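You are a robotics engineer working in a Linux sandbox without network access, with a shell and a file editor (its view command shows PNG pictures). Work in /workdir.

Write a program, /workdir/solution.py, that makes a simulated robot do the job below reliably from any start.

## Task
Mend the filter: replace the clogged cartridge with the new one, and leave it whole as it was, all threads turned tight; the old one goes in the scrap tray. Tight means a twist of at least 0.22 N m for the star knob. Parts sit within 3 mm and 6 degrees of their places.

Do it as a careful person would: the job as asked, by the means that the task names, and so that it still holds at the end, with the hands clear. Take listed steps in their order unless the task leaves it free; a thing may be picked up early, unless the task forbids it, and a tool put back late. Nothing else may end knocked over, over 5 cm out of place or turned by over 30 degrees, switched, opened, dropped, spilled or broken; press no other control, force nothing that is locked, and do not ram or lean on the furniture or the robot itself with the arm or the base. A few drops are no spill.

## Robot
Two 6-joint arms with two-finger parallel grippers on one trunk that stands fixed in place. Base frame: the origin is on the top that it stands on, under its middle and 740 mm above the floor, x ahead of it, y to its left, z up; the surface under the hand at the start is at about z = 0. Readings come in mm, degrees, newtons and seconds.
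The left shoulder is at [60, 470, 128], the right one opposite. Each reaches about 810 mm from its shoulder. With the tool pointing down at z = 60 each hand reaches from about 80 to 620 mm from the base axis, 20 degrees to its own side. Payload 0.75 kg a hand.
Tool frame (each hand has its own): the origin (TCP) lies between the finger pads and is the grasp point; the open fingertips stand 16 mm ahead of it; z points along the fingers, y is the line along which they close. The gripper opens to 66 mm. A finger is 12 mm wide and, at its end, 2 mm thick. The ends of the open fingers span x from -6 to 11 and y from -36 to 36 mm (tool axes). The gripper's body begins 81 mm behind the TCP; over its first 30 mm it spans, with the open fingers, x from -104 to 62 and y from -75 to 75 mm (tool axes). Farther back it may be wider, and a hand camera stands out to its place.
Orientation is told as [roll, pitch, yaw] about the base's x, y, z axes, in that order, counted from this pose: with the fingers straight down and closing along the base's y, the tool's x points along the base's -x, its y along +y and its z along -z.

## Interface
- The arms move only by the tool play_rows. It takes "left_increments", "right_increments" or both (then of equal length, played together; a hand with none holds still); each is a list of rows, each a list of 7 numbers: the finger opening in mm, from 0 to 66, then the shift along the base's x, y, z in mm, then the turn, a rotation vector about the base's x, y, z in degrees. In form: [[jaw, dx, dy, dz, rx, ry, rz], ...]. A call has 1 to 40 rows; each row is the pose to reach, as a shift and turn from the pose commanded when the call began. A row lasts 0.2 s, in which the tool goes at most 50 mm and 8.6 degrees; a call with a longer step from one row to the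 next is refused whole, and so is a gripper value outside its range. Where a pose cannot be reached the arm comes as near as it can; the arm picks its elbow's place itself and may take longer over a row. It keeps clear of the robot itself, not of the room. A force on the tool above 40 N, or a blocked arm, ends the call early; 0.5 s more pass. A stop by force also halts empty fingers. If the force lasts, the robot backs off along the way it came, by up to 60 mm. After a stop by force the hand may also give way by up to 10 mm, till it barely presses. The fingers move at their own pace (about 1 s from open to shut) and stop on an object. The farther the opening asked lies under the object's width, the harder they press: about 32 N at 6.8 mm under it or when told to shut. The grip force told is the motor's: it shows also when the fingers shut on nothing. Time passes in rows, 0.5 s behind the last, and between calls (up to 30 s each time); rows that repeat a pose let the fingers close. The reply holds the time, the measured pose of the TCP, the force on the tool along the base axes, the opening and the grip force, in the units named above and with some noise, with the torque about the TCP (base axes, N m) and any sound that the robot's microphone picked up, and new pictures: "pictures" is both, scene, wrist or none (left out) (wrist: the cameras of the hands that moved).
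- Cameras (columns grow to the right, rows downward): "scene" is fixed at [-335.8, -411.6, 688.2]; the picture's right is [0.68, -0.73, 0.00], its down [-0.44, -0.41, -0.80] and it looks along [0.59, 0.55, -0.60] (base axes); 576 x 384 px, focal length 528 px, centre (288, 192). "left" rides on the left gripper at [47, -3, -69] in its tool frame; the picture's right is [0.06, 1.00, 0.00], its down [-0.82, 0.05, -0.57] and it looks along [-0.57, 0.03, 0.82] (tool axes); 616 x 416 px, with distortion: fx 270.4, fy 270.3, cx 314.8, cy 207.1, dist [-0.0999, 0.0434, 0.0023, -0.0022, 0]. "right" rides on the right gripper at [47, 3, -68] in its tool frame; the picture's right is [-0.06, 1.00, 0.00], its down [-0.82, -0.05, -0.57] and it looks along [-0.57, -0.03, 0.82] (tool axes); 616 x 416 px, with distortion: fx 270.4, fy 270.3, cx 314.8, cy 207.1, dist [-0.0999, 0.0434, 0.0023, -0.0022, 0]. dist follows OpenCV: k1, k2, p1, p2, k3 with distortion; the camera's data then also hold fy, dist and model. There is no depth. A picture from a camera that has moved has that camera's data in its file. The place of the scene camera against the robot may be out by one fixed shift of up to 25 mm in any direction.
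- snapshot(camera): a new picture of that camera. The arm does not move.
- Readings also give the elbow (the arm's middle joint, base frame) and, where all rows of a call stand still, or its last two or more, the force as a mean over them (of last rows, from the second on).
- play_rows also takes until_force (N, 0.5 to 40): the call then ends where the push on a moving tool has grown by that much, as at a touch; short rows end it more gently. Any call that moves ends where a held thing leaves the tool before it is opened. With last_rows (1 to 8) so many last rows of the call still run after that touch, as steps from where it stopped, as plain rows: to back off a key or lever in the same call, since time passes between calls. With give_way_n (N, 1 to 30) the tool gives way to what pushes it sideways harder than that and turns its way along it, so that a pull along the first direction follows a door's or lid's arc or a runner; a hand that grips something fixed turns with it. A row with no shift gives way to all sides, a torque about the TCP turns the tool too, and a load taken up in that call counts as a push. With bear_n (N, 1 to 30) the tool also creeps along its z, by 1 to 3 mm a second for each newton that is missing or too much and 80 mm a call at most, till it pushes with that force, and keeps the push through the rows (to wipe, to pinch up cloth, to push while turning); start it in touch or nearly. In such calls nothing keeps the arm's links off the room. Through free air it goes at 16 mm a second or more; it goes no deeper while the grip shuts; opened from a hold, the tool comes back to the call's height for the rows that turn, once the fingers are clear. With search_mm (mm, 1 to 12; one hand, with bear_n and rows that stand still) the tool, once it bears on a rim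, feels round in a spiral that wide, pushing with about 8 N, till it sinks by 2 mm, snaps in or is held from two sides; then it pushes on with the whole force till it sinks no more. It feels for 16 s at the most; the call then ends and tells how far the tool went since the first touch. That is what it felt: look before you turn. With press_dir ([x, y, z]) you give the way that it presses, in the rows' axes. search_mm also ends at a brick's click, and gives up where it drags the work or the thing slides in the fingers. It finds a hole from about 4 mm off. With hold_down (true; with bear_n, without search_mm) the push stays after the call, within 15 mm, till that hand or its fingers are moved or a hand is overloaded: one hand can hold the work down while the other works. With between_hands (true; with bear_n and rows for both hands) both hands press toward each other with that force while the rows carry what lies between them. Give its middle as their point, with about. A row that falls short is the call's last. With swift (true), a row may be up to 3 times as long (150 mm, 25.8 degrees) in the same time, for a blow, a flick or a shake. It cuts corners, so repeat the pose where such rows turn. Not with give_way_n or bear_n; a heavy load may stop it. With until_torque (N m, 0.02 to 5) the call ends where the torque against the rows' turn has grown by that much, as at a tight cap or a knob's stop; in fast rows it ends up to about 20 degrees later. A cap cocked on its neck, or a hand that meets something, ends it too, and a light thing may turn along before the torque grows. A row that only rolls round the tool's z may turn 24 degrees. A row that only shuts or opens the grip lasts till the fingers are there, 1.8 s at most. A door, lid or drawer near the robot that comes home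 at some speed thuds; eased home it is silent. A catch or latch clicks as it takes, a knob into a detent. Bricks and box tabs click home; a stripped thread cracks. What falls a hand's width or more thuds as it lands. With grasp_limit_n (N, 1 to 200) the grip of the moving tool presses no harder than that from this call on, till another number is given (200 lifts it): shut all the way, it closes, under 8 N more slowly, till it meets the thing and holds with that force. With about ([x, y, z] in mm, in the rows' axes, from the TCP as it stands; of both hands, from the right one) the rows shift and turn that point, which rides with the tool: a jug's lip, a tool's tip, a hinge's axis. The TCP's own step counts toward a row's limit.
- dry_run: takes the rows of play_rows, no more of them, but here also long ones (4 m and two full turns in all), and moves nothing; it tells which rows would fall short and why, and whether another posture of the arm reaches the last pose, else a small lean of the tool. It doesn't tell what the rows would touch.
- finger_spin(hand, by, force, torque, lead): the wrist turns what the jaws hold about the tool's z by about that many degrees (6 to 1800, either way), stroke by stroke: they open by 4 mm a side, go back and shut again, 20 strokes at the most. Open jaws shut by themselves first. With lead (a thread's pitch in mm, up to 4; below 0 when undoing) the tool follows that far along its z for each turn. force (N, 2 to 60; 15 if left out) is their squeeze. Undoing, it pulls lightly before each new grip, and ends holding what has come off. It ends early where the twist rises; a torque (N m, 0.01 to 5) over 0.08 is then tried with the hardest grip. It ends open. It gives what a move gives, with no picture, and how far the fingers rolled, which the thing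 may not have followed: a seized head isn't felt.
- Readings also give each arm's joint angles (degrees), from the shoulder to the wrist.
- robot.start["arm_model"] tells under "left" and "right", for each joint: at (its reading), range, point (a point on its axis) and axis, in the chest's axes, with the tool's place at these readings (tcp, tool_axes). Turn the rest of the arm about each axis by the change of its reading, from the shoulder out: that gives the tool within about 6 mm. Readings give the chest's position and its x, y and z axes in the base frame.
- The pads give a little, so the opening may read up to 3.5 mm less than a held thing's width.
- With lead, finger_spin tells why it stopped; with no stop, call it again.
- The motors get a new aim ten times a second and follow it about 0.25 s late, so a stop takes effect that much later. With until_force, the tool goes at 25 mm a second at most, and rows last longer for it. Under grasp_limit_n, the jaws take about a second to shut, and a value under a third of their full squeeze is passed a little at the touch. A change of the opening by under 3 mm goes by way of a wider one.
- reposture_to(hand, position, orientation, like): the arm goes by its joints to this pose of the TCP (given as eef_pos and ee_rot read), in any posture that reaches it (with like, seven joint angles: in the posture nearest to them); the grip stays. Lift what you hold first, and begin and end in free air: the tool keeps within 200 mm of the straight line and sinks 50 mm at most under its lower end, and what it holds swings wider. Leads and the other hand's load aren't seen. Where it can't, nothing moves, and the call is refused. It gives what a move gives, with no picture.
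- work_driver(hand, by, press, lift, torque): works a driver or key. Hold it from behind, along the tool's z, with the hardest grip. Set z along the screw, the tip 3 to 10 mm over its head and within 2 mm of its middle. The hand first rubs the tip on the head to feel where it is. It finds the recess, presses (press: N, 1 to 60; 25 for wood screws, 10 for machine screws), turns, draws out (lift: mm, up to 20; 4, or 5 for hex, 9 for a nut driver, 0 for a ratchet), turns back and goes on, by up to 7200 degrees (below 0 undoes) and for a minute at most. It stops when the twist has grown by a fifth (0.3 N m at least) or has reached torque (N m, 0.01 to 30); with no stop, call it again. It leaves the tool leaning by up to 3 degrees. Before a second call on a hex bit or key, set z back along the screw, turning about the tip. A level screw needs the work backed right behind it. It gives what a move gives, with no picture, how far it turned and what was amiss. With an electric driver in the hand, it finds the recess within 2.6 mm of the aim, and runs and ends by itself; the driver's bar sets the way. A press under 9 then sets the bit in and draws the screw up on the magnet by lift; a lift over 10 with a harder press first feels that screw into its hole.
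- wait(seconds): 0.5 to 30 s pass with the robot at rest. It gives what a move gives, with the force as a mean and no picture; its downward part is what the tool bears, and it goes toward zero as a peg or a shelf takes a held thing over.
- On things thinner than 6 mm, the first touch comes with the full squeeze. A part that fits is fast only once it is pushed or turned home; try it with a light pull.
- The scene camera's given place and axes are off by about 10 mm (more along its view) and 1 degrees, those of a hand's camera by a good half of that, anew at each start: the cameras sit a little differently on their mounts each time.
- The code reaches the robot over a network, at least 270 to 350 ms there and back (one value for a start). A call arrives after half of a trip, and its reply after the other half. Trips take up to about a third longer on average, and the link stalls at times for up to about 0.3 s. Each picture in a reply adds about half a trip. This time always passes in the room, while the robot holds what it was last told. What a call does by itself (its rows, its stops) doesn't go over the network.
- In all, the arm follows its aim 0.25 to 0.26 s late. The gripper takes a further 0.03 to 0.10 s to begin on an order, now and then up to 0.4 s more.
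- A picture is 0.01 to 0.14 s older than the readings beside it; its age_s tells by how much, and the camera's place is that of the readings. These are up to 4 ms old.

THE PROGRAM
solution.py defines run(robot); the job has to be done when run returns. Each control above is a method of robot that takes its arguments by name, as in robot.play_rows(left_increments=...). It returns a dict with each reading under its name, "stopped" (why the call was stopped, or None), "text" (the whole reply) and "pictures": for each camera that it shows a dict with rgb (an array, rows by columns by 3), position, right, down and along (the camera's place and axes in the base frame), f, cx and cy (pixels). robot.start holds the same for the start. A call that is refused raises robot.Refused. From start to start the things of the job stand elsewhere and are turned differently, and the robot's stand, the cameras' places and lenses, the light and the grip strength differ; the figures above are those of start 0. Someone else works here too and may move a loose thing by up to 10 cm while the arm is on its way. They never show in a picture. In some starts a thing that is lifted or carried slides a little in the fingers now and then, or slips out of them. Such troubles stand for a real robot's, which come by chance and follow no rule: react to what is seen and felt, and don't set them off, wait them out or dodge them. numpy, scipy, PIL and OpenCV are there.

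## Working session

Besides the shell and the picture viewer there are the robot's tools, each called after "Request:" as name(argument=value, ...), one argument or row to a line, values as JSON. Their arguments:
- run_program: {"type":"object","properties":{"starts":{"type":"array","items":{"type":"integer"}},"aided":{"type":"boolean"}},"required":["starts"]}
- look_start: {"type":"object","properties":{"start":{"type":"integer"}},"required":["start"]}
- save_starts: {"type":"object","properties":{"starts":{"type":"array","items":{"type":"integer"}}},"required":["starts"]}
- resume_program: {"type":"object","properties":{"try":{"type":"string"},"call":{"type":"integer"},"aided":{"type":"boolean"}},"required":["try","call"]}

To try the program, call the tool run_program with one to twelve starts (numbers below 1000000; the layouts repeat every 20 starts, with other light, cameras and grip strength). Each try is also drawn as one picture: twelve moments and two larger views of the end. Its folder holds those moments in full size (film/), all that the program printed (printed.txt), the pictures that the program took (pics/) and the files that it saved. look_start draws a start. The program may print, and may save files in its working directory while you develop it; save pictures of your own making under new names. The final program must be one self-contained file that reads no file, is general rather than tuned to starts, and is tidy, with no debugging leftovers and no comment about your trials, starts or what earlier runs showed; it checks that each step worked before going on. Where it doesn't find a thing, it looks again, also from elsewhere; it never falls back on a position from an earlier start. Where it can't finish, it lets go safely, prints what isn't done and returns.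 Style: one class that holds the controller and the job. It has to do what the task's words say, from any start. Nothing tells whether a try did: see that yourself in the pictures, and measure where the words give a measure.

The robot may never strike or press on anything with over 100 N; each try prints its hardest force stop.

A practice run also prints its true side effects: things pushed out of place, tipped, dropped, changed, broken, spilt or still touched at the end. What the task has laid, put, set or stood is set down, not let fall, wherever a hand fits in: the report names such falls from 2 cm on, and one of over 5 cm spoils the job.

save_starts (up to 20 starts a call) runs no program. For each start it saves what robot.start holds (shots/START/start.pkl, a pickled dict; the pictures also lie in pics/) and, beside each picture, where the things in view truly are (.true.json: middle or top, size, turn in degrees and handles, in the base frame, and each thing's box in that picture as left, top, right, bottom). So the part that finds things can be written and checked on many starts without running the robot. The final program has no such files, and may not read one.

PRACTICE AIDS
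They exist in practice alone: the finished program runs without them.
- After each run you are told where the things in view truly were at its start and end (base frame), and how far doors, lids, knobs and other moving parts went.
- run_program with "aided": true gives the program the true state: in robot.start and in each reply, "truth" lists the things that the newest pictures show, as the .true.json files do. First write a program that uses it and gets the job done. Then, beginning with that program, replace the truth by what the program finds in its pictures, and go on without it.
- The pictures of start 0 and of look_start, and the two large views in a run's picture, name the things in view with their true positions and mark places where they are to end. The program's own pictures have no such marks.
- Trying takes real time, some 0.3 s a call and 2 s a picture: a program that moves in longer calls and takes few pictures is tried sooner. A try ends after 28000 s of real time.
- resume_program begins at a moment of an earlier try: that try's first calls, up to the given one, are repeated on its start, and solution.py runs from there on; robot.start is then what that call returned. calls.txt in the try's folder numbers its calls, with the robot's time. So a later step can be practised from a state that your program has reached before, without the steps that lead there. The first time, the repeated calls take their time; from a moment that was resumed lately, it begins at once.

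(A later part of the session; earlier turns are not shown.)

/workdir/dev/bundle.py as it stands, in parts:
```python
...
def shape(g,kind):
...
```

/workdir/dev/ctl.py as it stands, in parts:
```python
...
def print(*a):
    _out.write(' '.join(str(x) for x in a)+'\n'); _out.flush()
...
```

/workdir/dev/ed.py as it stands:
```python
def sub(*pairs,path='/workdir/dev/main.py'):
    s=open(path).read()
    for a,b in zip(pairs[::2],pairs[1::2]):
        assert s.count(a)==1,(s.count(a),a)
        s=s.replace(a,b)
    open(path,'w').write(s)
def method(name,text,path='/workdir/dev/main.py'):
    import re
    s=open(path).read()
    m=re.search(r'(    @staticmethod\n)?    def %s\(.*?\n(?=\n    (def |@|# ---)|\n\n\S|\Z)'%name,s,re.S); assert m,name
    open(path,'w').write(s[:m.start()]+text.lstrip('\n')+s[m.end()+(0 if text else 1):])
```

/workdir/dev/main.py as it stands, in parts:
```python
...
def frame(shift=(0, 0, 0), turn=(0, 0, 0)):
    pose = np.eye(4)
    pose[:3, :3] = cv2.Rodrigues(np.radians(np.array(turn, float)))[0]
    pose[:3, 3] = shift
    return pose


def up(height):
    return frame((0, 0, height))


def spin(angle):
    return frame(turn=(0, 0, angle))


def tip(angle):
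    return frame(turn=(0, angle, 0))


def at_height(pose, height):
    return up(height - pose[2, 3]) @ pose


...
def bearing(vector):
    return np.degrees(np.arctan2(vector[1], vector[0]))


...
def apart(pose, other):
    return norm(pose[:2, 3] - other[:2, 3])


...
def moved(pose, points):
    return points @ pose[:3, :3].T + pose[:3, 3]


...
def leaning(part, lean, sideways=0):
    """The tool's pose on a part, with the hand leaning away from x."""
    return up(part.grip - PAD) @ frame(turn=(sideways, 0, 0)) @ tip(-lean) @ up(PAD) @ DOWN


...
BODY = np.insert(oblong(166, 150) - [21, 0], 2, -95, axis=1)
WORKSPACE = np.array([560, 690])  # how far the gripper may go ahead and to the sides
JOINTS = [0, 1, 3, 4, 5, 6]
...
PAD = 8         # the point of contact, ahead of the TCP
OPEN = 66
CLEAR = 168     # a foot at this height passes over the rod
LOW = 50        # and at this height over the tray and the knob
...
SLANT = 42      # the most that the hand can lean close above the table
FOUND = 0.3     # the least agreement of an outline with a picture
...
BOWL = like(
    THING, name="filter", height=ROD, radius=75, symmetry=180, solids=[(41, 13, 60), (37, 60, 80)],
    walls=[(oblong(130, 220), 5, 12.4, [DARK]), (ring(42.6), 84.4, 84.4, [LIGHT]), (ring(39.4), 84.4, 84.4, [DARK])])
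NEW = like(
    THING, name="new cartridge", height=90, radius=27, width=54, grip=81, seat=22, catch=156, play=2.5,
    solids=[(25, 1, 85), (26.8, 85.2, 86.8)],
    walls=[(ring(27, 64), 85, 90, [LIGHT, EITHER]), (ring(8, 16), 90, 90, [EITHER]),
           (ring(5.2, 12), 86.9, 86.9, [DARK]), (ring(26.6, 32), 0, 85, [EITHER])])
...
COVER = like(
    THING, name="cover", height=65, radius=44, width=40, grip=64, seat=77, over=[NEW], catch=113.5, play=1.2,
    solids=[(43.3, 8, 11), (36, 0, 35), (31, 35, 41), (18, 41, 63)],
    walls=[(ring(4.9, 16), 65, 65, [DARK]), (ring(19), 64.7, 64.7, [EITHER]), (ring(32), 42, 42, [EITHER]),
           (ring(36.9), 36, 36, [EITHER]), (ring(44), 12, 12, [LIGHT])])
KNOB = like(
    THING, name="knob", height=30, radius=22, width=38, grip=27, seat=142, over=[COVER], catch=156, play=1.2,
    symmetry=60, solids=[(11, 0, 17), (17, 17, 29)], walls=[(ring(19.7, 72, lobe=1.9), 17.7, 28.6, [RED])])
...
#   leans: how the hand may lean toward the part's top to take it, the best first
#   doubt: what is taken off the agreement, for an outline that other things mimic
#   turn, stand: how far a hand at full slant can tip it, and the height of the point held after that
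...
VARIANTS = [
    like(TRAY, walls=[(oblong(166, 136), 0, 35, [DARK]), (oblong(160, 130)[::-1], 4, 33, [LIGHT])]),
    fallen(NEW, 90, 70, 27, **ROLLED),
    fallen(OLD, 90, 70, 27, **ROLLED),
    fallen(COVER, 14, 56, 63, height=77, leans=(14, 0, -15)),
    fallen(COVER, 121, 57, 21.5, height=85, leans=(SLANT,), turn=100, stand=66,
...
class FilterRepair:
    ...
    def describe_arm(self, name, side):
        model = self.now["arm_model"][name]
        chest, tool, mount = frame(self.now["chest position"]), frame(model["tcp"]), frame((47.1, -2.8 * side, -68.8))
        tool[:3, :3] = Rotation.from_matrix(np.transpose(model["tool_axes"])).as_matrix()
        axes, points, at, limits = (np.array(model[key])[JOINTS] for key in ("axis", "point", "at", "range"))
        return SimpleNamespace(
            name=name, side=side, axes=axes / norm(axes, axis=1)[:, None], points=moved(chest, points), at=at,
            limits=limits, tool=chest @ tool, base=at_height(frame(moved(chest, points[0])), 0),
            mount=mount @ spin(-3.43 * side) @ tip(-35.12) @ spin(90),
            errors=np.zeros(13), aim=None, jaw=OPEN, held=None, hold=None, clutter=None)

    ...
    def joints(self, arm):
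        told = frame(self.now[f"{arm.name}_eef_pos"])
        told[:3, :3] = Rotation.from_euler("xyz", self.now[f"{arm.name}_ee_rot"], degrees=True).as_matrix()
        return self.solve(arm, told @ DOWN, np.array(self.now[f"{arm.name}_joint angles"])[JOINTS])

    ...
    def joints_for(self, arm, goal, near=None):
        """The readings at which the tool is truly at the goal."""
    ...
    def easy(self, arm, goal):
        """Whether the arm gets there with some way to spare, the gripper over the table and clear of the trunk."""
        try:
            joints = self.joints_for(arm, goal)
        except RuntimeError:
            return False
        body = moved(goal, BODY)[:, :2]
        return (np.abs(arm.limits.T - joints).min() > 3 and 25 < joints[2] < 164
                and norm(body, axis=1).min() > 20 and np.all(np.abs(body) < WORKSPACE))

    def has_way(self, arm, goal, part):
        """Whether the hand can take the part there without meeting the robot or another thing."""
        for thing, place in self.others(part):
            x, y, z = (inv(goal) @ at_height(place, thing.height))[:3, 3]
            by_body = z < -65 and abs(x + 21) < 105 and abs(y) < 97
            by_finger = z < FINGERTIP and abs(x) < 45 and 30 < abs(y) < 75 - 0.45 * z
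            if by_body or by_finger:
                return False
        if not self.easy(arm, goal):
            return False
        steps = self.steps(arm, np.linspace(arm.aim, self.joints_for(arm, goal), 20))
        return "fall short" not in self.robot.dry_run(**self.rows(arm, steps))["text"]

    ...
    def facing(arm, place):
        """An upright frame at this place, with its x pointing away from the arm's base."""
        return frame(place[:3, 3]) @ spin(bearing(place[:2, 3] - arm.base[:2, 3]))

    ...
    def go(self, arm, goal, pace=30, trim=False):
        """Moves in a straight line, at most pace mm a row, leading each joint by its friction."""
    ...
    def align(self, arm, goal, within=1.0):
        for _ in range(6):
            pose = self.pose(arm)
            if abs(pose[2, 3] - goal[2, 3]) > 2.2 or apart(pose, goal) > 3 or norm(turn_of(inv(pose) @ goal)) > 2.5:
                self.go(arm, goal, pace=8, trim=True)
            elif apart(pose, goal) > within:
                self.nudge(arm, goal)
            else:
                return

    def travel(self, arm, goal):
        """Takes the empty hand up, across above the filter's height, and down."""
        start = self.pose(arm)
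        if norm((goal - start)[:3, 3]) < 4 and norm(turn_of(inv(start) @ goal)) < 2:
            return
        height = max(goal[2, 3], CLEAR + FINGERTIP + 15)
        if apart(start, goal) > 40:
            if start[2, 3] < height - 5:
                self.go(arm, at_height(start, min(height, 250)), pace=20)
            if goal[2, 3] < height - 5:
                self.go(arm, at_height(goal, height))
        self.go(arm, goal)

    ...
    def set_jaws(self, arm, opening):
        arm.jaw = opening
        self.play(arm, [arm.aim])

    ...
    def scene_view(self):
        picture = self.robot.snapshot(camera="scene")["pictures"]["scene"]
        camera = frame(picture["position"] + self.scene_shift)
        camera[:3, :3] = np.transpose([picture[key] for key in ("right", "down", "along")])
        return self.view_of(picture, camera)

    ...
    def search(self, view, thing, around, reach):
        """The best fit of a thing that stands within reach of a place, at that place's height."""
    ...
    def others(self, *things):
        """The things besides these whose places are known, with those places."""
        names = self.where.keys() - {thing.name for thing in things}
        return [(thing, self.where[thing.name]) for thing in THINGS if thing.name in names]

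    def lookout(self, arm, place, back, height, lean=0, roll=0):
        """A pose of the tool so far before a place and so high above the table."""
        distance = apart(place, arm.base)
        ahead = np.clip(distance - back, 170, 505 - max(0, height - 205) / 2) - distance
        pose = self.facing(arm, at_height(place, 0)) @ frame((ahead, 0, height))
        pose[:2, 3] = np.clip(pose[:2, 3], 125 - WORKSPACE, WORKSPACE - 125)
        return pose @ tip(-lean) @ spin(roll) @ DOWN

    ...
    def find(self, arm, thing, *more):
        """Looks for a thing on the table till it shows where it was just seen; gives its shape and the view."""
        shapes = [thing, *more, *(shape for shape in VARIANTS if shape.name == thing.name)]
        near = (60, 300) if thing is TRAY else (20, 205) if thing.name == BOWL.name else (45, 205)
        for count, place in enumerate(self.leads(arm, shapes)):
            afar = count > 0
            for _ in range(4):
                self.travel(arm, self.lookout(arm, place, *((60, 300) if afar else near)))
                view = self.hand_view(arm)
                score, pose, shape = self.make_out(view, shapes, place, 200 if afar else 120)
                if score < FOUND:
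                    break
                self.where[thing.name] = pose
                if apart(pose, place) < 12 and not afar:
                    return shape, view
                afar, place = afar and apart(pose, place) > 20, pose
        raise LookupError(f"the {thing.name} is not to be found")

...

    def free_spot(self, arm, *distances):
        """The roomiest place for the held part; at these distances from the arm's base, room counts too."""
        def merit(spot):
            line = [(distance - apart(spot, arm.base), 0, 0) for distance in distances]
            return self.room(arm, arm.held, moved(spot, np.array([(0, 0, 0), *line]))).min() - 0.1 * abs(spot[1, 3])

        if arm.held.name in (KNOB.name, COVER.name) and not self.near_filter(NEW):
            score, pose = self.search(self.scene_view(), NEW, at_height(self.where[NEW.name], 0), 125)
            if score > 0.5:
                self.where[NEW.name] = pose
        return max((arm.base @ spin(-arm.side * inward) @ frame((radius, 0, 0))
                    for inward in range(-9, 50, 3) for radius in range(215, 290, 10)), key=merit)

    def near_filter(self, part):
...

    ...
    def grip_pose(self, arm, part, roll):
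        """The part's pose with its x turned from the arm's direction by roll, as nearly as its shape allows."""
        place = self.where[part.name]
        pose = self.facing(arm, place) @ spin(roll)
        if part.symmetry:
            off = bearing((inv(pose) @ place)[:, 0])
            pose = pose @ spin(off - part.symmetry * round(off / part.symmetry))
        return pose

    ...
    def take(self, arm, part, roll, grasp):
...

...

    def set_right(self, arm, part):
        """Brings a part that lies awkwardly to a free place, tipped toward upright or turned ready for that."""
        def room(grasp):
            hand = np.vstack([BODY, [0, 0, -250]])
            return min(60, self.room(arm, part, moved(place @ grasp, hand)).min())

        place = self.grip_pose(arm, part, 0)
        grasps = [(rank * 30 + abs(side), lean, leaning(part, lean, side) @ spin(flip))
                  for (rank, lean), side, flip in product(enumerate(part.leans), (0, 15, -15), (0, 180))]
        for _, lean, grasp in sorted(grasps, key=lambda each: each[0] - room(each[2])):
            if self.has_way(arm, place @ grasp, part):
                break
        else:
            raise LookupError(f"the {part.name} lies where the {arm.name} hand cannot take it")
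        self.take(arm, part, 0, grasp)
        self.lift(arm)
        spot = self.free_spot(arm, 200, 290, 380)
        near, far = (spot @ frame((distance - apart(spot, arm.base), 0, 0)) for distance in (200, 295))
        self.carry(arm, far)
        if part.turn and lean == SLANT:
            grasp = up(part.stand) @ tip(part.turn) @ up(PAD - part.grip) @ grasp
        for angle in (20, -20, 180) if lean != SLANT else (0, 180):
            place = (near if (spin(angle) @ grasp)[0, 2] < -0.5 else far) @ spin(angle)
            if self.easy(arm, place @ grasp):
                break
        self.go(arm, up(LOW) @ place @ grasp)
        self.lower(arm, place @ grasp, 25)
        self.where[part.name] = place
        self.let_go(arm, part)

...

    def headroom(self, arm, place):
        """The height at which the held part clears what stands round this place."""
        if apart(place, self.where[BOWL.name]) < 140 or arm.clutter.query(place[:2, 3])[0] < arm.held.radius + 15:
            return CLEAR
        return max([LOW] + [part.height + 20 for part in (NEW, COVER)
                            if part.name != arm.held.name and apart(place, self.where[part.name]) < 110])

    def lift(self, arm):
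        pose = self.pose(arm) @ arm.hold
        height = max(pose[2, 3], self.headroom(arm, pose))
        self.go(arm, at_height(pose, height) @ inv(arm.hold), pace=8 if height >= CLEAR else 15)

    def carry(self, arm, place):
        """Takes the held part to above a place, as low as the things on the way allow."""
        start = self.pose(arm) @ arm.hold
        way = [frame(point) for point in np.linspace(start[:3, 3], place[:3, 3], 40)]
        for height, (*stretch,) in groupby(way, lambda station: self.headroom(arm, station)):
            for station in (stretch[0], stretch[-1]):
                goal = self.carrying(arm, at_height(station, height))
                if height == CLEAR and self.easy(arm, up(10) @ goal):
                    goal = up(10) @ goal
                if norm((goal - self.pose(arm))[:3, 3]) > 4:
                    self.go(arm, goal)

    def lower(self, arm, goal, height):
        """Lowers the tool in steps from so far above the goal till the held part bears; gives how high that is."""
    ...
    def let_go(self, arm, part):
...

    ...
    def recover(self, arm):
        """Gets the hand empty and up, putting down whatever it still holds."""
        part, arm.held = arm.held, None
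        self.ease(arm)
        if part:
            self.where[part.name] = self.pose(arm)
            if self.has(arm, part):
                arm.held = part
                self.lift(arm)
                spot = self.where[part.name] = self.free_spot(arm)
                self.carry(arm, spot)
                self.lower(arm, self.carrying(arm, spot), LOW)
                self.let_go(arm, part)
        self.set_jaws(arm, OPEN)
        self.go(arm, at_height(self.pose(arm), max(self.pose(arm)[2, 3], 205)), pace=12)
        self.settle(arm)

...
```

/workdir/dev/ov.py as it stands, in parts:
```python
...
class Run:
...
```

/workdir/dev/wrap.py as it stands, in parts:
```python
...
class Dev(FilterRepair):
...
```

```bash
cd /workdir/dev; cp main.py main_v4.py; cat > /tmp/e.py <<'E'
import sys; sys.path.insert(0,'/workdir/dev')
from ed import *
sub('''        return (np.abs(arm.limits.T - joints).min() > 3 and 25 < joints[2] < 164
                and norm(body, axis=1).min() > 20 and np.all(np.abs(body) < WORKSPACE))
''','''        return (np.abs(arm.limits.T - joints).min() > 3 and 25 < joints[2] < 164 and abs(joints[3]) < 100
                and joints[4] > 20 and norm(body, axis=1).min() > 20 and np.all(np.abs(body) < WORKSPACE))
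''',
'''        """Whether the hand can take the part there without meeting the robot or another thing."""''',
'''        """Whether the hand can take the part there, and lift it, without meeting the robot or another thing."""''',
'''        if not self.easy(arm, goal):
            return False
''','''        place = self.where[part.name]
        if not all(self.easy(arm, up(rise) @ goal) for rise in (0, 90, self.headroom(arm, part, place) - place[2, 3])):
            return False
''',
'''                self.go(arm, at_height(start, min(height, 250)), pace=20)''','''                self.go(arm, self.overhead(arm, start, min(height, 250)), pace=20)''',
'''                self.go(arm, at_height(goal, height))
''','''                self.go(arm, self.overhead(arm, goal, height))
''',
'''    def travel(self, arm, goal):''','''    def overhead(self, arm, pose, height):
        """The tool's pose taken up to this height, straightened if the arm needs that."""
        raised = at_height(pose, height)
        return raised if pose[2, 2] < -0.98 or self.easy(arm, raised) else self.lookout(arm, pose, 0, height)

    def travel(self, arm, goal):''',
'''WORKSPACE = np.array''','''WRIST = np.array([0, 0, -250])
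WORKSPACE = np.array''',
'''hold=None, clutter=None)''','''hold=None, clutter=cKDTree(np.empty((0, 2))))''',
'''                if score < FOUND:
                    break
                self.where[thing.name] = pose
''','''                if score + shape.doubt * (self.room(arm, thing, pose) > 40) < FOUND:
                    break
                self.where[thing.name] = pose
''',
'''#   doubt: what is taken off the agreement, for an outline that other things mimic''','''#   doubt: what is taken off the agreement where other things may mimic the outline''',
'''    def headroom(self, arm, place):
        """The height at which the held part clears what stands round this place."""
        if apart(place, self.where[BOWL.name]) < 140 or arm.clutter.query(place[:2, 3])[0] < arm.held.radius + 15:
            return CLEAR
        return max([LOW] + [part.height + 20 for part in (NEW, COVER)
                            if part.name != arm.held.name and apart(place, self.where[part.name]) < 110])
''','''    def headroom(self, arm, part, place):
        """The height at which the part clears what stands round this place."""
        if apart(place, self.where[BOWL.name]) < 140 or arm.clutter.query(place[:2, 3])[0] < part.radius + 15:
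            return CLEAR
        return max([LOW] + [tall.height + 20 for tall in (NEW, COVER)
                            if tall.name != part.name and apart(place, self.where[tall.name]) < 110])
''',
'''self.headroom(arm, pose))''','''self.headroom(arm, arm.held, pose))''',
'''self.headroom(arm, station))''','''self.headroom(arm, arm.held, station))''',
'''        self.go(arm, at_height(self.pose(arm), max(self.pose(arm)[2, 3], 205)), pace=12)
''','''        pose = self.pose(arm)
        if pose[2, 3] < 205:
            self.go(arm, up(40) @ pose, pace=12)
        self.go(arm, self.overhead(arm, pose, max(self.pose(arm)[2, 3], 205)), pace=15)
''')
method('room','''
    def room(self, arm, part, place, *grasps):
        """How much room there is round the part at this place, and round the hand in these grasps."""
        hand = np.vstack([BODY[::3], WRIST])
        points = np.vstack([place[:3, 3], *(moved(place @ grasp, hand) for grasp in grasps)])[:, :2]
        return min([150, arm.clutter.query(points)[0].min()]
                   + [2 * (norm(points - other[:2, 3], axis=1).min() - thing.radius - 0.55 * thing.height)
                      for thing, other in self.others(part)])
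''')
method('free_spot','''
    def free_spot(self, arm, *grasps):
        """The roomiest place for the held part, turned so that the hand has its way in these grasps."""
        if arm.held.name in (KNOB.name, COVER.name) and not self.near_filter(NEW):
            score, pose = self.search(self.scene_view(), NEW, at_height(self.where[NEW.name], 0), 125)
            if score > 0.5:
                self.where[NEW.name] = pose
        spots = [arm.base @ spin(-arm.side * inward) @ frame((radius, 0, 0)) @ spin(angle)
                 for inward in range(-9, 50, 3) for radius in range(215, 290, 10)
                 for angle in ((90, -90, 65, -65, 120, -120, 150, -150) if grasps else (0,))]
        for spot in sorted(spots, key=lambda spot: 0.1 * abs(spot[1, 3]) - self.room(arm, arm.held, spot, *grasps)):
            if all(self.easy(arm, up(rise) @ spot @ grasp) for grasp in grasps for rise in (-10, 100)):
                return spot
        raise RuntimeError("there is no room to put it down")
''')
method('set_right','''
    def set_right(self, arm, part):
        """Brings a part that lies awkwardly to a free place, tipped toward upright or turned ready for that."""
        ways = []
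        for (rank, lean), side, flip, roll in product(enumerate(part.leans), (0, 15, -15), (0, 180),
                                                      (0,) if part.symmetry == 360 else (0, 90, -90, 150, -150)):
            grasp, place = leaning(part, lean, side) @ spin(flip), self.grip_pose(arm, part, roll)
            ways.append((rank * 30 + abs(side) - min(60, self.room(arm, part, place, grasp)), lean, roll, grasp))
        for _, lean, roll, grasp in sorted(ways, key=lambda way: way[0]):
            if self.has_way(arm, self.grip_pose(arm, part, roll) @ grasp, part):
                break
        else:
            raise LookupError(f"the {part.name} lies where the {arm.name} hand cannot take it")
        self.take(arm, part, roll, grasp)
        self.lift(arm)
        if lean == SLANT:
            grasps = up(part.stand) @ tip(part.turn) @ up(PAD - part.grip) @ grasp, grasp
        else:
            grasps = grasp, leaning(part, part.leans[0])
        spot = self.free_spot(arm, *grasps)
        self.carry(arm, spot)
        for each in (grasp, grasps[0]):
            self.go(arm, up(LOW) @ spot @ each)
        self.lower(arm, spot @ grasps[0], 25)
        self.where[part.name] = spot
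        self.let_go(arm, part)
''')
E
python /tmp/e.py
cat > drop2.py <<'E'


PLAN = {0: [("knob", 60, 50), ("new cartridge", 25, 45)], 1: [("cover", 30, 65), ("clogged cartridge", 25, 45)],
        2: [("knob", 100, 20), ("cover", 30, -62)], 3: [("knob", 45, 65), ("clogged cartridge", 30, -40), ("new cartridge", 30, -40)]}


def carry(self, arm, place):
    if not hasattr(self, "plan"):
        self.rng = np.random.default_rng(int(abs(self.robot.start["left_joint angles"][0]) * 1000 + abs(arm.errors[0]) * 1e5))
        self.plan = {n: (h, t) for n, h, t in PLAN[int(self.rng.integers(4))]}
    if arm.held.name in self.plan and not arm.held.turn:
        h, t = self.plan.pop(arm.held.name)
        spot = self.free_spot(arm)
        spot = spot @ frame((280 - apart(spot, arm.base), 0, 0))
        FilterRepair.carry(self, arm, spot)
        g = arm.held.grip
        for k in range(50):
            goal = up(h + g) @ spot @ spin(self.rng.choice([-1, 1]) * self.rng.uniform(40, 130)) @ tip(-t * (1 - k / 200)) @ leaning(arm.held, 0) @ up(g)
            if self.easy(arm, goal) and self.room(arm, arm.held, goal, np.eye(4)) > -3 * k:
                break
        self.go(arm, goal)
        print("DROP", arm.held.name, h, t)
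        self.set_jaws(arm, OPEN)
    FilterRepair.carry(self, arm, place)


Dev.carry = carry
Dev.tighten = lambda self, arm: None
Dev.knob_rise_ = FilterRepair.knob_rise
_inst = Dev.install
def install(self, arm, part):
    if part is KNOB:
        self.knob_rise = lambda: 0
    _inst(self, arm, part)
Dev.install = install
E
cat > t23.py <<'E'
from ov import *
import time
for run,st in((23,1),(23,4),(23,8)):
    R=Run(run,st); j=R.j; n,state=R.states[min(1,len(R.states)-1)]; vars(j).update(state); j.now=R.log[n][2]
    j.scene_view=lambda:None; j.search=lambda *a:(0,None)
    j.robot.dry_run=lambda **k:{'text':''}
    print({k:v[:2,3].round() for k,v in j.where.items()})
    for arm in j.arms:
      for part in VARIANTS[1:]:
        if not part.turn or part.name=='clogged cartridge': continue
        arm.held=part; out=''
        for flip in (0,180):
            g=leaning(part,SLANT)@spin(flip); t0=time.time()
            gs=up(part.stand) @ tip(part.turn) @ up(PAD - part.grip) @ g, g
            try:
                s=j.free_spot(arm,*gs)
                out+=f' | {s[:2,3].round()} h{bearing((inv(j.facing(arm,s))@s)[:,0]):.0f} room {j.room(arm,part,s,*gs):.0f}/{j.room(arm,part,s):.0f} {j.joints_for(arm,s@gs[0])[3:].round()} {time.time()-t0:.1f}s'
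            except RuntimeError as e: out+=' | none'
        print(arm.name,part.name[:5],part.turn,out)
E
OMP_NUM_THREADS=1 python t23.py
```

```text
{'filter': array([250., -51.]), 'new cartridge': array([ 163., -257.]), 'tray': array([172., 209.]), 'clogged cartridge': array([250., -51.]), 'cover': array([250., -51.]), 'knob': array([250., -51.])}
left new c 90  | [335. 396.] h150 room 77/150 [78. 42. 60.] 0.2s | [339. 411.] h150 room 93/150 [  78.   42. -120.] 0.2s
left cover 100  | [335. 396.] h150 room 77/150 [95. 52. 36.] 0.2s | [339. 411.] h150 room 91/150 [  95.   52. -144.] 0.2s
left knob 84  | [335. 396.] h150 room 77/150 [88. 35. 48.] 0.2s | [339. 411.] h150 room 95/150 [  88.   34. -132.] 0.2s
left knob 65  | [339. 411.] h150 room 85/150 [ 33.  31. 112.] 0.2s | [339. 411.] h150 room 105/150 [ 33.  31. -68.] 0.2s
left knob 80  | [335. 396.] h150 room 77/150 [77. 32. 62.] 0.2s | [339. 411.] h150 room 96/150 [  76.   31. -118.] 0.2s
right new c 90  | [ 292. -507.] h150 room 98/150 [-69.  50. -63.] 0.2s | [ 292. -507.] h150 room 98/150 [-69.  50. 117.] 0.2s
right cover 100  | [ 322. -511.] h150 room 81/150 [-90.  54. -38.] 0.2s | [ 322. -511.] h150 room 81/150 [-90.  54. 142.] 0.2s
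right knob 84  | [ 302. -508.] h150 room 93/150 [-83.  38. -49.] 0.2s | [ 302. -508.] h150 room 93/150 [-83.  38. 131.] 0.2s
right knob 65  | [ 282. -505.] h150 room 99/150 [ -32.   33. -110.] 0.2s | [ 272. -504.] h150 room 108/150 [-32.  34.  70.] 0.2s
right knob 80  | [ 292. -507.] h150 room 93/150 [-71.  36. -62.] 0.2s | [ 292. -507.] h150 room 98/150 [-71.  36. 117.] 0.2s
{'filter': array([170.,  49.]), 'new cartridge': array([181., 328.]), 'tray': array([  53., -191.]), 'clogged cartridge': array([170.,  49.]), 'cover': array([170.,  49.]), 'knob': array([170.,  49.])}
left new c 90  | [275. 459.] h90 room 143/150 [37. 82. 34.] 0.2s | [275. 470.] h-90 room 145/150 [-39.  82. 145.] 0.2s
left cover 100  | [282. 505.] h120 room 79/150 [57. 75. 32.] 0.2s | [292. 507.] h-65 room 78/150 [-32.  96. 155.] 0.2s
left knob 84  | [282. 505.] h120 room 79/150 [54. 57. 39.] 0.2s | [292. 507.] h-65 room 79/150 [-28.  78. 154.] 0.2s
left knob 65  | [282. 505.] h120 room 79/150 [32. 47. 74.] 0.2s | [292. 507.] h-65 room 83/150 [-21.  65. 142.] 0.2s
left knob 80  | [282. 505.] h120 room 79/150 [50. 55. 46.] 0.2s | [292. 507.] h-65 room 80/150 [-27.  76. 151.] 0.2s
right new c 90  | [ 307. -328.] h-120 room 91/150 [57. 62. 50.] 0.2s | [ 302. -362.] h65 room 98/150 [-30.  89. 150.] 0.2s
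right cover 100  | [ 307. -328.] h-120 room 91/150 [65. 68. 37.] 0.2s | [ 302. -362.] h65 room 97/150 [-33.  95. 153.] 0.2s
right knob 84  | [ 293. -366.] h-120 room 98/150 [58. 52. 42.] 0.2s | [ 302. -362.] h65 room 99/150 [-28.  76. 152.] 0.2s
right knob 65  | [ 252. -372.] h-150 room 102/150 [ 32.  31. 109.] 0.2s | [ 305. -345.] h65 room 98/150 [-20.  63. 140.] 0.2s
right knob 80  | [ 293. -366.] h-120 room 98/150 [54. 50. 49.] 0.2s | [ 302. -362.] h65 room 99/150 [-27.  74. 150.] 0.2s
{'filter': array([192.,  -3.]), 'new cartridge': array([ 171., -264.]), 'tray': array([298., 265.]), 'clogged cartridge': array([192.,  -4.]), 'cover': array([192.,  -4.]), 'knob': array([ 285., -458.])}
left new c 90  | [322. 512.] h150 room 54/150 [75. 40. 61.] 0.2s | [332. 513.] h150 room 61/150 [  77.   39. -119.] 0.2s
left cover 100  | [322. 512.] h150 room 55/150 [91. 50. 37.] 0.2s | [322. 512.] h150 room 60/150 [  91.   50. -143.] 0.2s
left knob 84  | [322. 512.] h150 room 54/150 [86. 32. 48.] 0.2s | [332. 513.] h150 room 62/150 [  87.   31. -131.] 0.2s
left knob 65  | [322. 512.] h150 room 58/150 [ 33.  27. 111.] 0.2s | [332. 513.] h150 room 68/150 [ 33.  27. -68.] 0.2s
left knob 80  | [322. 512.] h150 room 55/150 [76. 29. 62.] 0.2s | [332. 513.] h150 room 63/150 [  76.   28. -117.] 0.2s
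right new c 90  | [ 312. -510.] h-65 room 39/40 [32. 87. 35.] 0.2s | [ 322. -511.] h150 room 35/53 [-72.  41. 125.] 0.2s
right cover 100  | [ 312. -510.] h-65 room 39/40 [35. 93. 31.] 0.2s | [ 321. -354.] h65 room 0/44 [-31.  95. 156.] 0.2s
right knob 84  | [ 302. -508.] h-150 room 78/150 [86. 34. 52.] 0.2s | [ 302. -508.] h150 room 80/150 [-80.  34. 138.] 0.2s
right knob 65  | [ 282. -505.] h150 room 81/150 [ -30.   29. -104.] 0.2s | [ 273. -503.] h90 room 99/150 [-24.  53. 134.] 0.2s
right knob 80  | [ 312. -510.] h-150 room 76/150 [77. 30. 66.] 0.2s | [ 292. -506.] h150 room 83/150 [-69.  32. 124.] 0.2s
```

```bash
cd /workdir/dev; python - <<'E'
from ed import *
sub("((90, -90, 65, -65, 120, -120, 150, -150) if grasps else (0,))","((90, -90, 60, -60, 125, -125) if grasps else (0,))")
E
cat main.py wrap.py drop2.py > ../solution.py
```

```text
(no output)
```

Request:
run_program(
  starts=[1,2,3,4,5,6,7,8],
  aided=true,
)

```text
start 1: the program ran to its end; ended at 1993 s after 733 calls; force stops 0; side effects: none; picture: runs/024_start1/film.png
truly, at the start (base frame, mm): new cartridge middle [153.0, -256.0, 45.0], turned 37.0 degrees; filter cover middle [240.0, -50.0, 110.0], turned -90.0 degrees; star knob middle [240.0, -50.0, 157.0], turned -90.0 degrees; filter scrap top [162.0, 208.0, 4.0], turned -54.0 degrees; oil filter bowl middle [240.0, -50.0, 78.0], turned -90.0 degrees; oil filter leaflet middle [503.0, -165.0, 133.0], turned -92.0 degrees; scrap tray middle [162.0, 208.0, 18.0], turned -54.0 degrees
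truly, at the end (base frame, mm): new cartridge middle [241.0, -50.0, 67.0], turned 164.0 degrees; filter cover middle [265.0, -387.0, 33.0], turned -165.0 degrees; star knob middle [245.0, -315.0, 17.0], turned 112.0 degrees; clogged cartridge middle [164.0, 204.0, 49.0], turned 66.0 degrees; filter scrap top [162.0, 208.0, 4.0], turned -54.0 degrees; scrap tray middle [162.0, 208.0, 18.0], turned -54.0 degrees; oil filter leaflet middle [506.0, -166.0, 133.0], turned -91.0 degrees
DROP knob 45 65
knob: it is not between the fingers
Done: take off the knob
Done: take off the cover
DROP clogged cartridge 30 -40
clogged cartridge: it is not between the fingers
clogged cartridge: the left arm was stopped: stopped in row 8 (left hand): the held thing left the tool; the commanded pose is now the measured one
Done: put the clogged cartridge in the tray
DROP new cartridge 30 -40
new cartridge: it is not between the fingers
Done: fit the new cartridge
cover: the right arm was stopped: stopped in row 13 (right hand): the held thing left the tool; the commanded pose is now the measured one
cover: the left arm was stopped: out of reach
cover: the right arm was stopped: out of reach
cover: the right arm was stopped: out of reach
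cover: the right arm was stopped: out of reach
cover: the right arm was stopped: out of reach
cover: the right arm was stopped: out of reach
cover: the right arm was stopped: out of reach
cover: the right arm was stopped: out of reach
cover: the right arm was stopped: out of reach
Stopped: the cover went wrong time and again. Not done: refit the cover, tighten the knob.
clock 1992.8 calls 734 cpu 450

start 2: the program ran to its end; ended at 1278 s after 517 calls; force stops 0; side effects: none; picture: runs/024_start2/film.png
truly, at the start (base frame, mm): new cartridge middle [105.0, -147.0, 45.0], turned -138.0 degrees; filter cover middle [240.0, -50.0, 110.0], turned -90.0 degrees; star knob middle [240.0, -50.0, 157.0], turned -90.0 degrees; filter scrap top [256.0, 180.0, 4.0], turned -85.0 degrees; oil filter bowl middle [240.0, -50.0, 78.0], turned -90.0 degrees; scrap tray middle [256.0, 180.0, 18.0], turned -85.0 degrees; oil filter leaflet middle [540.0, 45.0, 133.0], turned -87.0 degrees
truly, at the end (base frame, mm): new cartridge middle [246.0, -255.0, 43.0], turned -105.0 degrees; filter cover middle [337.0, -389.0, 33.0], turned -141.0 degrees; star knob middle [286.0, -287.0, 15.0], turned -44.0 degrees; clogged cartridge middle [256.0, 177.0, 49.0], turned -75.0 degrees; filter scrap top [256.0, 180.0, 4.0], turned -85.0 degrees; scrap tray middle [256.0, 180.0, 18.0], turned -85.0 degrees
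DROP knob 60 50
knob: it is not between the fingers
Done: take off the knob
Done: take off the cover
Done: put the clogged cartridge in the tray
DROP new cartridge 25 45
new cartridge: it is not between the fingers
new cartridge: it is not where it was
new cartridge: the right arm was stopped: out of reach
new cartridge: the right arm was stopped: out of reach
new cartridge: the right arm was stopped: out of reach
new cartridge: the right arm was stopped: out of reach
new cartridge: the right arm was stopped: out of reach
new cartridge: the right arm was stopped: out of reach
new cartridge: the right arm was stopped: out of reach
new cartridge: the right arm was stopped: out of reach
Stopped: the new cartridge went wrong time and again. Not done: fit the new cartridge, refit the cover, tighten the knob.
clock 1277.6 calls 518 cpu 259

start 3: the program ran to its end; ended at 957 s after 421 calls; force stops 0; side effects: none; picture: runs/024_start3/film.png
truly, at the start (base frame, mm): new cartridge middle [213.0, -242.0, 45.0], turned -124.0 degrees; filter cover middle [190.0, 0.0, 110.0], turned -90.0 degrees; star knob middle [190.0, 0.0, 157.0], turned -90.0 degrees; filter scrap top [289.0, 230.0, 4.0], turned -88.0 degrees; oil filter bowl middle [190.0, 0.0, 78.0], turned -90.0 degrees; scrap tray middle [289.0, 230.0, 18.0], turned -88.0 degrees; oil filter leaflet middle [514.0, -86.0, 133.0], turned -92.0 degrees
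truly, at the end (base frame, mm): new cartridge middle [191.0, 1.0, 67.0], turned -106.0 degrees; filter cover middle [190.0, 0.0, 110.0], turned -169.0 degrees; star knob middle [190.0, 0.0, 165.0], turned 44.0 degrees; clogged cartridge middle [291.0, 228.0, 49.0], turned -62.0 degrees; filter scrap top [289.0, 230.0, 4.0], turned -88.0 degrees; scrap tray middle [289.0, 230.0, 18.0], turned -88.0 degrees
DROP knob 100 20
knob: it is not between the fingers
Done: take off the knob
DROP cover 30 -62
cover: it is not between the fingers
Done: take off the cover
Done: put the clogged cartridge in the tray
Done: fit the new cartridge
Done: refit the cover
Done: tighten the knob
clock 957.1 calls 422 cpu 114

start 4: the program ran to its end; ended at 1573 s after 667 calls; force stops 0; side effects: none; picture: runs/024_start4/film.png
truly, at the start (base frame, mm): new cartridge middle [169.0, 330.0, 45.0], turned -138.0 degrees; filter cover middle [160.0, 50.0, 110.0], turned 90.0 degrees; star knob middle [160.0, 50.0, 157.0], turned 90.0 degrees; filter scrap top [55.0, -192.0, 4.0], turned 117.0 degrees; oil filter bowl middle [160.0, 50.0, 78.0], turned 90.0 degrees
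truly, at the end (base frame, mm): filter cover middle [159.0, 51.0, 110.0], turned 90.0 degrees; star knob middle [160.0, 50.0, 165.0], turned 74.0 degrees; clogged cartridge middle [54.0, -187.0, 49.0], turned 97.0 degrees; filter scrap top [55.0, -192.0, 4.0], turned 117.0 degrees
DROP knob 45 65
knob: it is not between the fingers
knob: the left arm was stopped: out of reach
knob: the left arm was stopped: out of reach
knob: the left arm was stopped: out of reach
knob: it is not where it was
Done: take off the knob
Done: take off the cover
DROP clogged cartridge 30 -40
clogged cartridge: it is not between the fingers
Done: put the clogged cartridge in the tray
DROP new cartridge 30 -40
new cartridge: it is not between the fingers
Done: fit the new cartridge
Done: refit the cover
Done: tighten the knob
clock 1572.3 calls 668 cpu 113

start 5: the program ran to its end; ended at 1473 s after 622 calls; force stops 0; side effects: none; picture: runs/024_start5/film.png
truly, at the start (base frame, mm): new cartridge middle [234.0, -226.0, 45.0], turned -57.0 degrees; filter cover middle [140.0, -50.0, 110.0], turned -90.0 degrees; star knob middle [140.0, -50.0, 157.0], turned -90.0 degrees; filter scrap top [156.0, 243.0, 4.0], turned -119.0 degrees; oil filter leaflet middle [401.0, -54.0, 133.0], turned -89.0 degrees; oil filter bowl middle [140.0, -50.0, 78.0], turned -90.0 degrees; scrap tray middle [156.0, 243.0, 18.0], turned -119.0 degrees
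truly, at the end (base frame, mm): new cartridge middle [141.0, -49.0, 67.0], turned 101.0 degrees; filter cover middle [140.0, -50.0, 110.0], turned -88.0 degrees; star knob middle [140.0, -50.0, 165.0], turned -11.0 degrees; clogged cartridge middle [157.0, 240.0, 49.0], turned -79.0 degrees; filter scrap top [156.0, 243.0, 4.0], turned -119.0 degrees; scrap tray middle [156.0, 243.0, 18.0], turned -119.0 degrees
DROP knob 45 65
knob: it is not between the fingers
Done: take off the knob
Done: take off the cover
DROP clogged cartridge 30 -40
clogged cartridge: it is not between the fingers
Done: put the clogged cartridge in the tray
DROP new cartridge 30 -40
new cartridge: it is not between the fingers
Done: fit the new cartridge
cover: the filter is not where it was
Done: refit the cover
Done: tighten the knob
clock 1472.6 calls 623 cpu 123

start 6: the program ran to its end; ended at 1466 s after 654 calls; force stops 0; side effects: none; picture: runs/024_start6/film.png
truly, at the start (base frame, mm): new cartridge middle [131.0, -239.0, 45.0], turned 119.0 degrees; filter cover middle [240.0, -50.0, 110.0], turned -90.0 degrees; star knob middle [240.0, -50.0, 157.0], turned -90.0 degrees; filter scrap top [263.0, 239.0, 4.0], turned -58.0 degrees; oil filter leaflet middle [453.0, -126.0, 133.0], turned -88.0 degrees; oil filter bowl middle [240.0, -50.0, 78.0], turned -90.0 degrees; scrap tray middle [263.0, 239.0, 18.0], turned -58.0 degrees
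truly, at the end (base frame, mm): new cartridge middle [240.0, -47.0, 67.0], turned -62.0 degrees; filter cover middle [240.0, -48.0, 110.0], turned -99.0 degrees; star knob middle [240.0, -47.0, 165.0], turned 97.0 degrees; clogged cartridge middle [264.0, 238.0, 49.0], turned -63.0 degrees; scrap tray middle [263.0, 239.0, 18.0], turned -58.0 degrees; oil filter leaflet middle [453.0, -126.0, 133.0], turned -88.0 degrees
DROP knob 60 50
knob: it is not between the fingers
knob: the right arm was stopped: out of reach
knob: the right arm was stopped: out of reach
knob: the right arm was stopped: out of reach
knob: the right arm was stopped: out of reach
knob: it is not where it was
Done: take off the knob
Done: take off the cover
clogged cartridge: the left arm was stopped: stopped in row 18 (left hand): the held thing left the tool; the commanded pose is now the measured one
Done: put the clogged cartridge in the tray
DROP new cartridge 25 45
new cartridge: it is not between the fingers
Done: fit the new cartridge
Done: refit the cover
Done: tighten the knob
clock 1465.9 calls 655 cpu 115

start 7: the program ran to its end; ended at 1009 s after 466 calls; force stops 0; side effects: none; picture: runs/024_start7/film.png
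truly, at the start (base frame, mm): new cartridge middle [112.0, -260.0, 45.0], turned 172.0 degrees; filter cover middle [140.0, -50.0, 110.0], turned -90.0 degrees; star knob middle [140.0, -50.0, 157.0], turned -90.0 degrees; filter scrap top [80.0, 237.0, 4.0], turned -84.0 degrees; oil filter leaflet middle [377.0, 8.0, 133.0], turned -72.0 degrees; oil filter bowl middle [140.0, -50.0, 78.0], turned -90.0 degrees
truly, at the end (base frame, mm): new cartridge middle [140.0, -51.0, 67.0], turned 176.0 degrees; filter cover middle [140.0, -51.0, 110.0], turned 91.0 degrees; star knob middle [140.0, -50.0, 165.0], turned -70.0 degrees; clogged cartridge middle [81.0, 234.0, 49.0], turned -11.0 degrees; filter scrap top [80.0, 237.0, 4.0], turned -84.0 degrees; scrap tray middle [80.0, 237.0, 18.0], turned -84.0 degrees
Done: take off the knob
DROP cover 30 65
cover: it is not between the fingers
Done: take off the cover
DROP clogged cartridge 25 45
clogged cartridge: it is not between the fingers
clogged cartridge: it is not where it was
clogged cartridge: the left arm was stopped: stopped in row 12 (left hand): the held thing left the tool; the commanded pose is now the measured one
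Done: put the clogged cartridge in the tray
Done: fit the new cartridge
Done: refit the cover
Done: tighten the knob
clock 1009.0 calls 467 cpu 110

start 8: the program ran to its end; ended at 1476 s after 690 calls; force stops 0; side effects: none; picture: runs/024_start8/film.png
truly, at the start (base frame, mm): new cartridge middle [164.0, -265.0, 45.0], turned 50.0 degrees; filter cover middle [190.0, 0.0, 110.0], turned -90.0 degrees; star knob middle [190.0, 0.0, 157.0], turned -90.0 degrees; filter scrap top [304.0, 263.0, 4.0], turned -97.0 degrees; oil filter leaflet middle [427.0, -94.0, 133.0], turned -105.0 degrees; oil filter bowl middle [190.0, 0.0, 78.0], turned -90.0 degrees; scrap tray middle [304.0, 263.0, 18.0], turned -97.0 degrees
truly, at the end (base frame, mm): filter cover middle [191.0, 1.0, 110.0], turned -90.0 degrees; star knob middle [190.0, 0.0, 165.0], turned 45.0 degrees; clogged cartridge middle [307.0, 260.0, 49.0], turned 64.0 degrees; filter scrap top [304.0, 263.0, 4.0], turned -97.0 degrees; scrap tray middle [304.0, 263.0, 18.0], turned -97.0 degrees; oil filter leaflet middle [448.0, -104.0, 133.0], turned -99.0 degrees
DROP knob 45 65
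knob: it is not between the fingers
knob: it is not where it was
Done: take off the knob
Done: take off the cover
DROP clogged cartridge 30 -40
clogged cartridge: it is not between the fingers
Done: put the clogged cartridge in the tray
DROP new cartridge 30 -40
new cartridge: it is not between the fingers
new cartridge: it is not where it was
new cartridge: it does not go over the rod
Done: fit the new cartridge
Done: refit the cover
Done: tighten the knob
clock 1475.7 calls 691 cpu 137
```

```bash
cd /workdir/dev; cat > t24.py <<'E'
from ov import *
import re
run=int(sys.argv[1])
for st in sys.argv[2:]:
    R=Run(run,st); k=0
    for i,(n,kw,o) in enumerate(R.log):
        if n=='play_rows' and 'out of reach' in o['text']:
            a='left' if 'left_increments' in kw else 'right'; p=R.log[i-1][2]
            q=i-1
            while a+'_joint angles' not in R.log[q][2]: q-=1
            p=R.log[q][2]
            m=[l for l in o['text'].split('\n') if 'reach' in l]
            print(st,i,a,len(kw[a+'_increments']),np.round(p[a+'_eef_pos']),np.round(p[a+'_joint angles']),'->',np.round(o[a+'_eef_pos']),np.round(o[a+'_joint angles']),m[0][:230]); k+=1
            if k>3: break
E
python t24.py 24 1 2 4 6
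```

```text
1 607 left 8 [ 30.  34. 299.] [ 93.  22.   0.  46.   1. 115.  -2.] -> [ 34.  22. 216.] [93. 19.  0. 66.  1. 96. -2.] left hand out of reach, approached as far as the arm can: row 7 (row 7: the arm would meet the robot's body; short by 7.0 mm and 0.0 degrees)
1 659 right 6 [ 37. -79. 205.] [93.  8.  0. 85.  0. 90. -1.] -> [ 24. -44. 207.] [95. 16.  0. 73. -0. 94. -4.] right hand out of reach, approached as far as the arm can: row 4 (row 4: the arm would meet the robot's body; short by 8.0 mm and 1.0 degrees)
1 668 right 15 [236. -76. 207.] [66. 16.  0. 73.  0. 93. -1.] -> [ 38. -32. 206.] [93. 18.  0. 70.  0. 95. -4.] right hand out of reach, approached as far as the arm can: row 13 (row 13: the arm would meet the robot's body; short by 9.0 mm and 1.0 degrees)
1 677 right 15 [236. -75. 205.] [66. 16.  0. 73.  0. 93. -1.] -> [ 39. -31. 205.] [93. 18.  0. 70. -0. 95. -3.] right hand out of reach, approached as far as the arm can: row 13 (row 13: the arm would meet the robot's body; short by 10.0 mm and 1.0 degrees)
2 441 right 20 [229. -68. 206.] [66. 15.  0. 75.  3. 90.  4.] -> [ 29. -13. 206.] [93. 19.  0. 68.  3. 92.  5.] right hand out of reach, approached as far as the arm can: row 12 (row 12: the arm would meet the robot's body; short by 14.0 mm and 2.0 degrees)
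2 450 right 20 [228. -68. 206.] [66. 14.  0. 75.  3. 90.  4.] -> [ 28. -13. 207.] [93. 20.  0. 68.  3. 92.  5.] right hand out of reach, approached as far as the arm can: row 12 (row 12: the arm would meet the robot's body; short by 15.0 mm and 2.0 degrees)
2 460 right 20 [229. -69. 207.] [66. 14.  0. 75.  3. 90.  3.] -> [ 29. -13. 207.] [93. 20.  0. 68.  3. 92.  5.] right hand out of reach, approached as far as the arm can: row 12 (row 12: the arm would meet the robot's body; short by 16.0 mm and 2.0 degrees)
2 469 right 20 [228. -69. 205.] [66. 14.  0. 75.  3. 90.  3.] -> [ 29. -13. 205.] [93. 19.  0. 68.  3. 92.  5.] right hand out of reach, approached as far as the arm can: row 12 (row 12: the arm would meet the robot's body; short by 15.0 mm and 2.0 degrees)
4 142 left 5 [260. 495.  44.] [-49. -11.   0. 156.  53.  58.  45.] -> [260. 495.  42.] [-49. -11.   0. 156.  53.  58.  45.] left hand out of reach, approached as far as the arm can: row 3 (row 3: the arm would meet the robot's body; short by 5.0 mm and 0.0 degrees)
4 186 left 6 [272. 498.  38.] [-47.  -8.   0. 155.  55.  56.  46.] -> [273. 498.  35.] [-47.  -7.   0. 155.  56.  55.  46.] left hand out of reach, approached as far as the arm can: row 4 (row 4: the arm would meet the robot's body; short by 3.0 mm and 1.0 degrees)
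4 230 left 6 [272. 498.  38.] [-47.  -8.   0. 155.  55.  56.  46.] -> [274. 499.  35.] [-47.  -7.   0. 155.  57.  55.  45.] left hand out of reach, approached as far as the arm can: row 5 (row 5: the arm would meet the robot's body; short by 4.0 mm and 1.0 degrees)
6 153 right 5 [ 269. -499.   33.] [ 31.  -9.   0. 156. -55.  54. -39.] -> [ 270. -499.   31.] [ 31.  -8.   0. 156. -56.  53. -38.] right hand out of reach, approached as far as the arm can: row 3 (row 3: the arm would meet the robot's body; short by 3.0 mm and 0.0 degrees)
6 194 right 5 [ 270. -499.   28.] [ 31.  -7.   0. 156. -56.  53. -38.] -> [ 270. -498.   26.] [ 31.  -6.   0. 156. -56.  53. -37.] right hand out of reach, approached as far as the arm can: row 4 (row 4: the arm would meet the robot's body; short by 3.0 mm and 0.0 degrees)
6 238 right 5 [ 270. -499.   28.] [ 31.  -7.   0. 156. -56.  53. -38.] -> [ 271. -498.   27.] [ 31.  -7.   0. 156. -57.  53. -37.] right hand out of reach, approached as far as the arm can: row 4 (row 4: the arm would meet the robot's body; short by 4.0 mm and 0.0 degrees)
6 281 right 5 [ 270. -499.   33.] [ 31.  -8.   0. 156. -55.  54. -39.] -> [ 270. -499.   29.] [ 31.  -7.   0. 156. -56.  53. -38.] right hand out of reach, approached as far as the arm can: row 4 (row 4: the arm would meet the robot's body; short by 3.0 mm and 0.0 degrees)
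```

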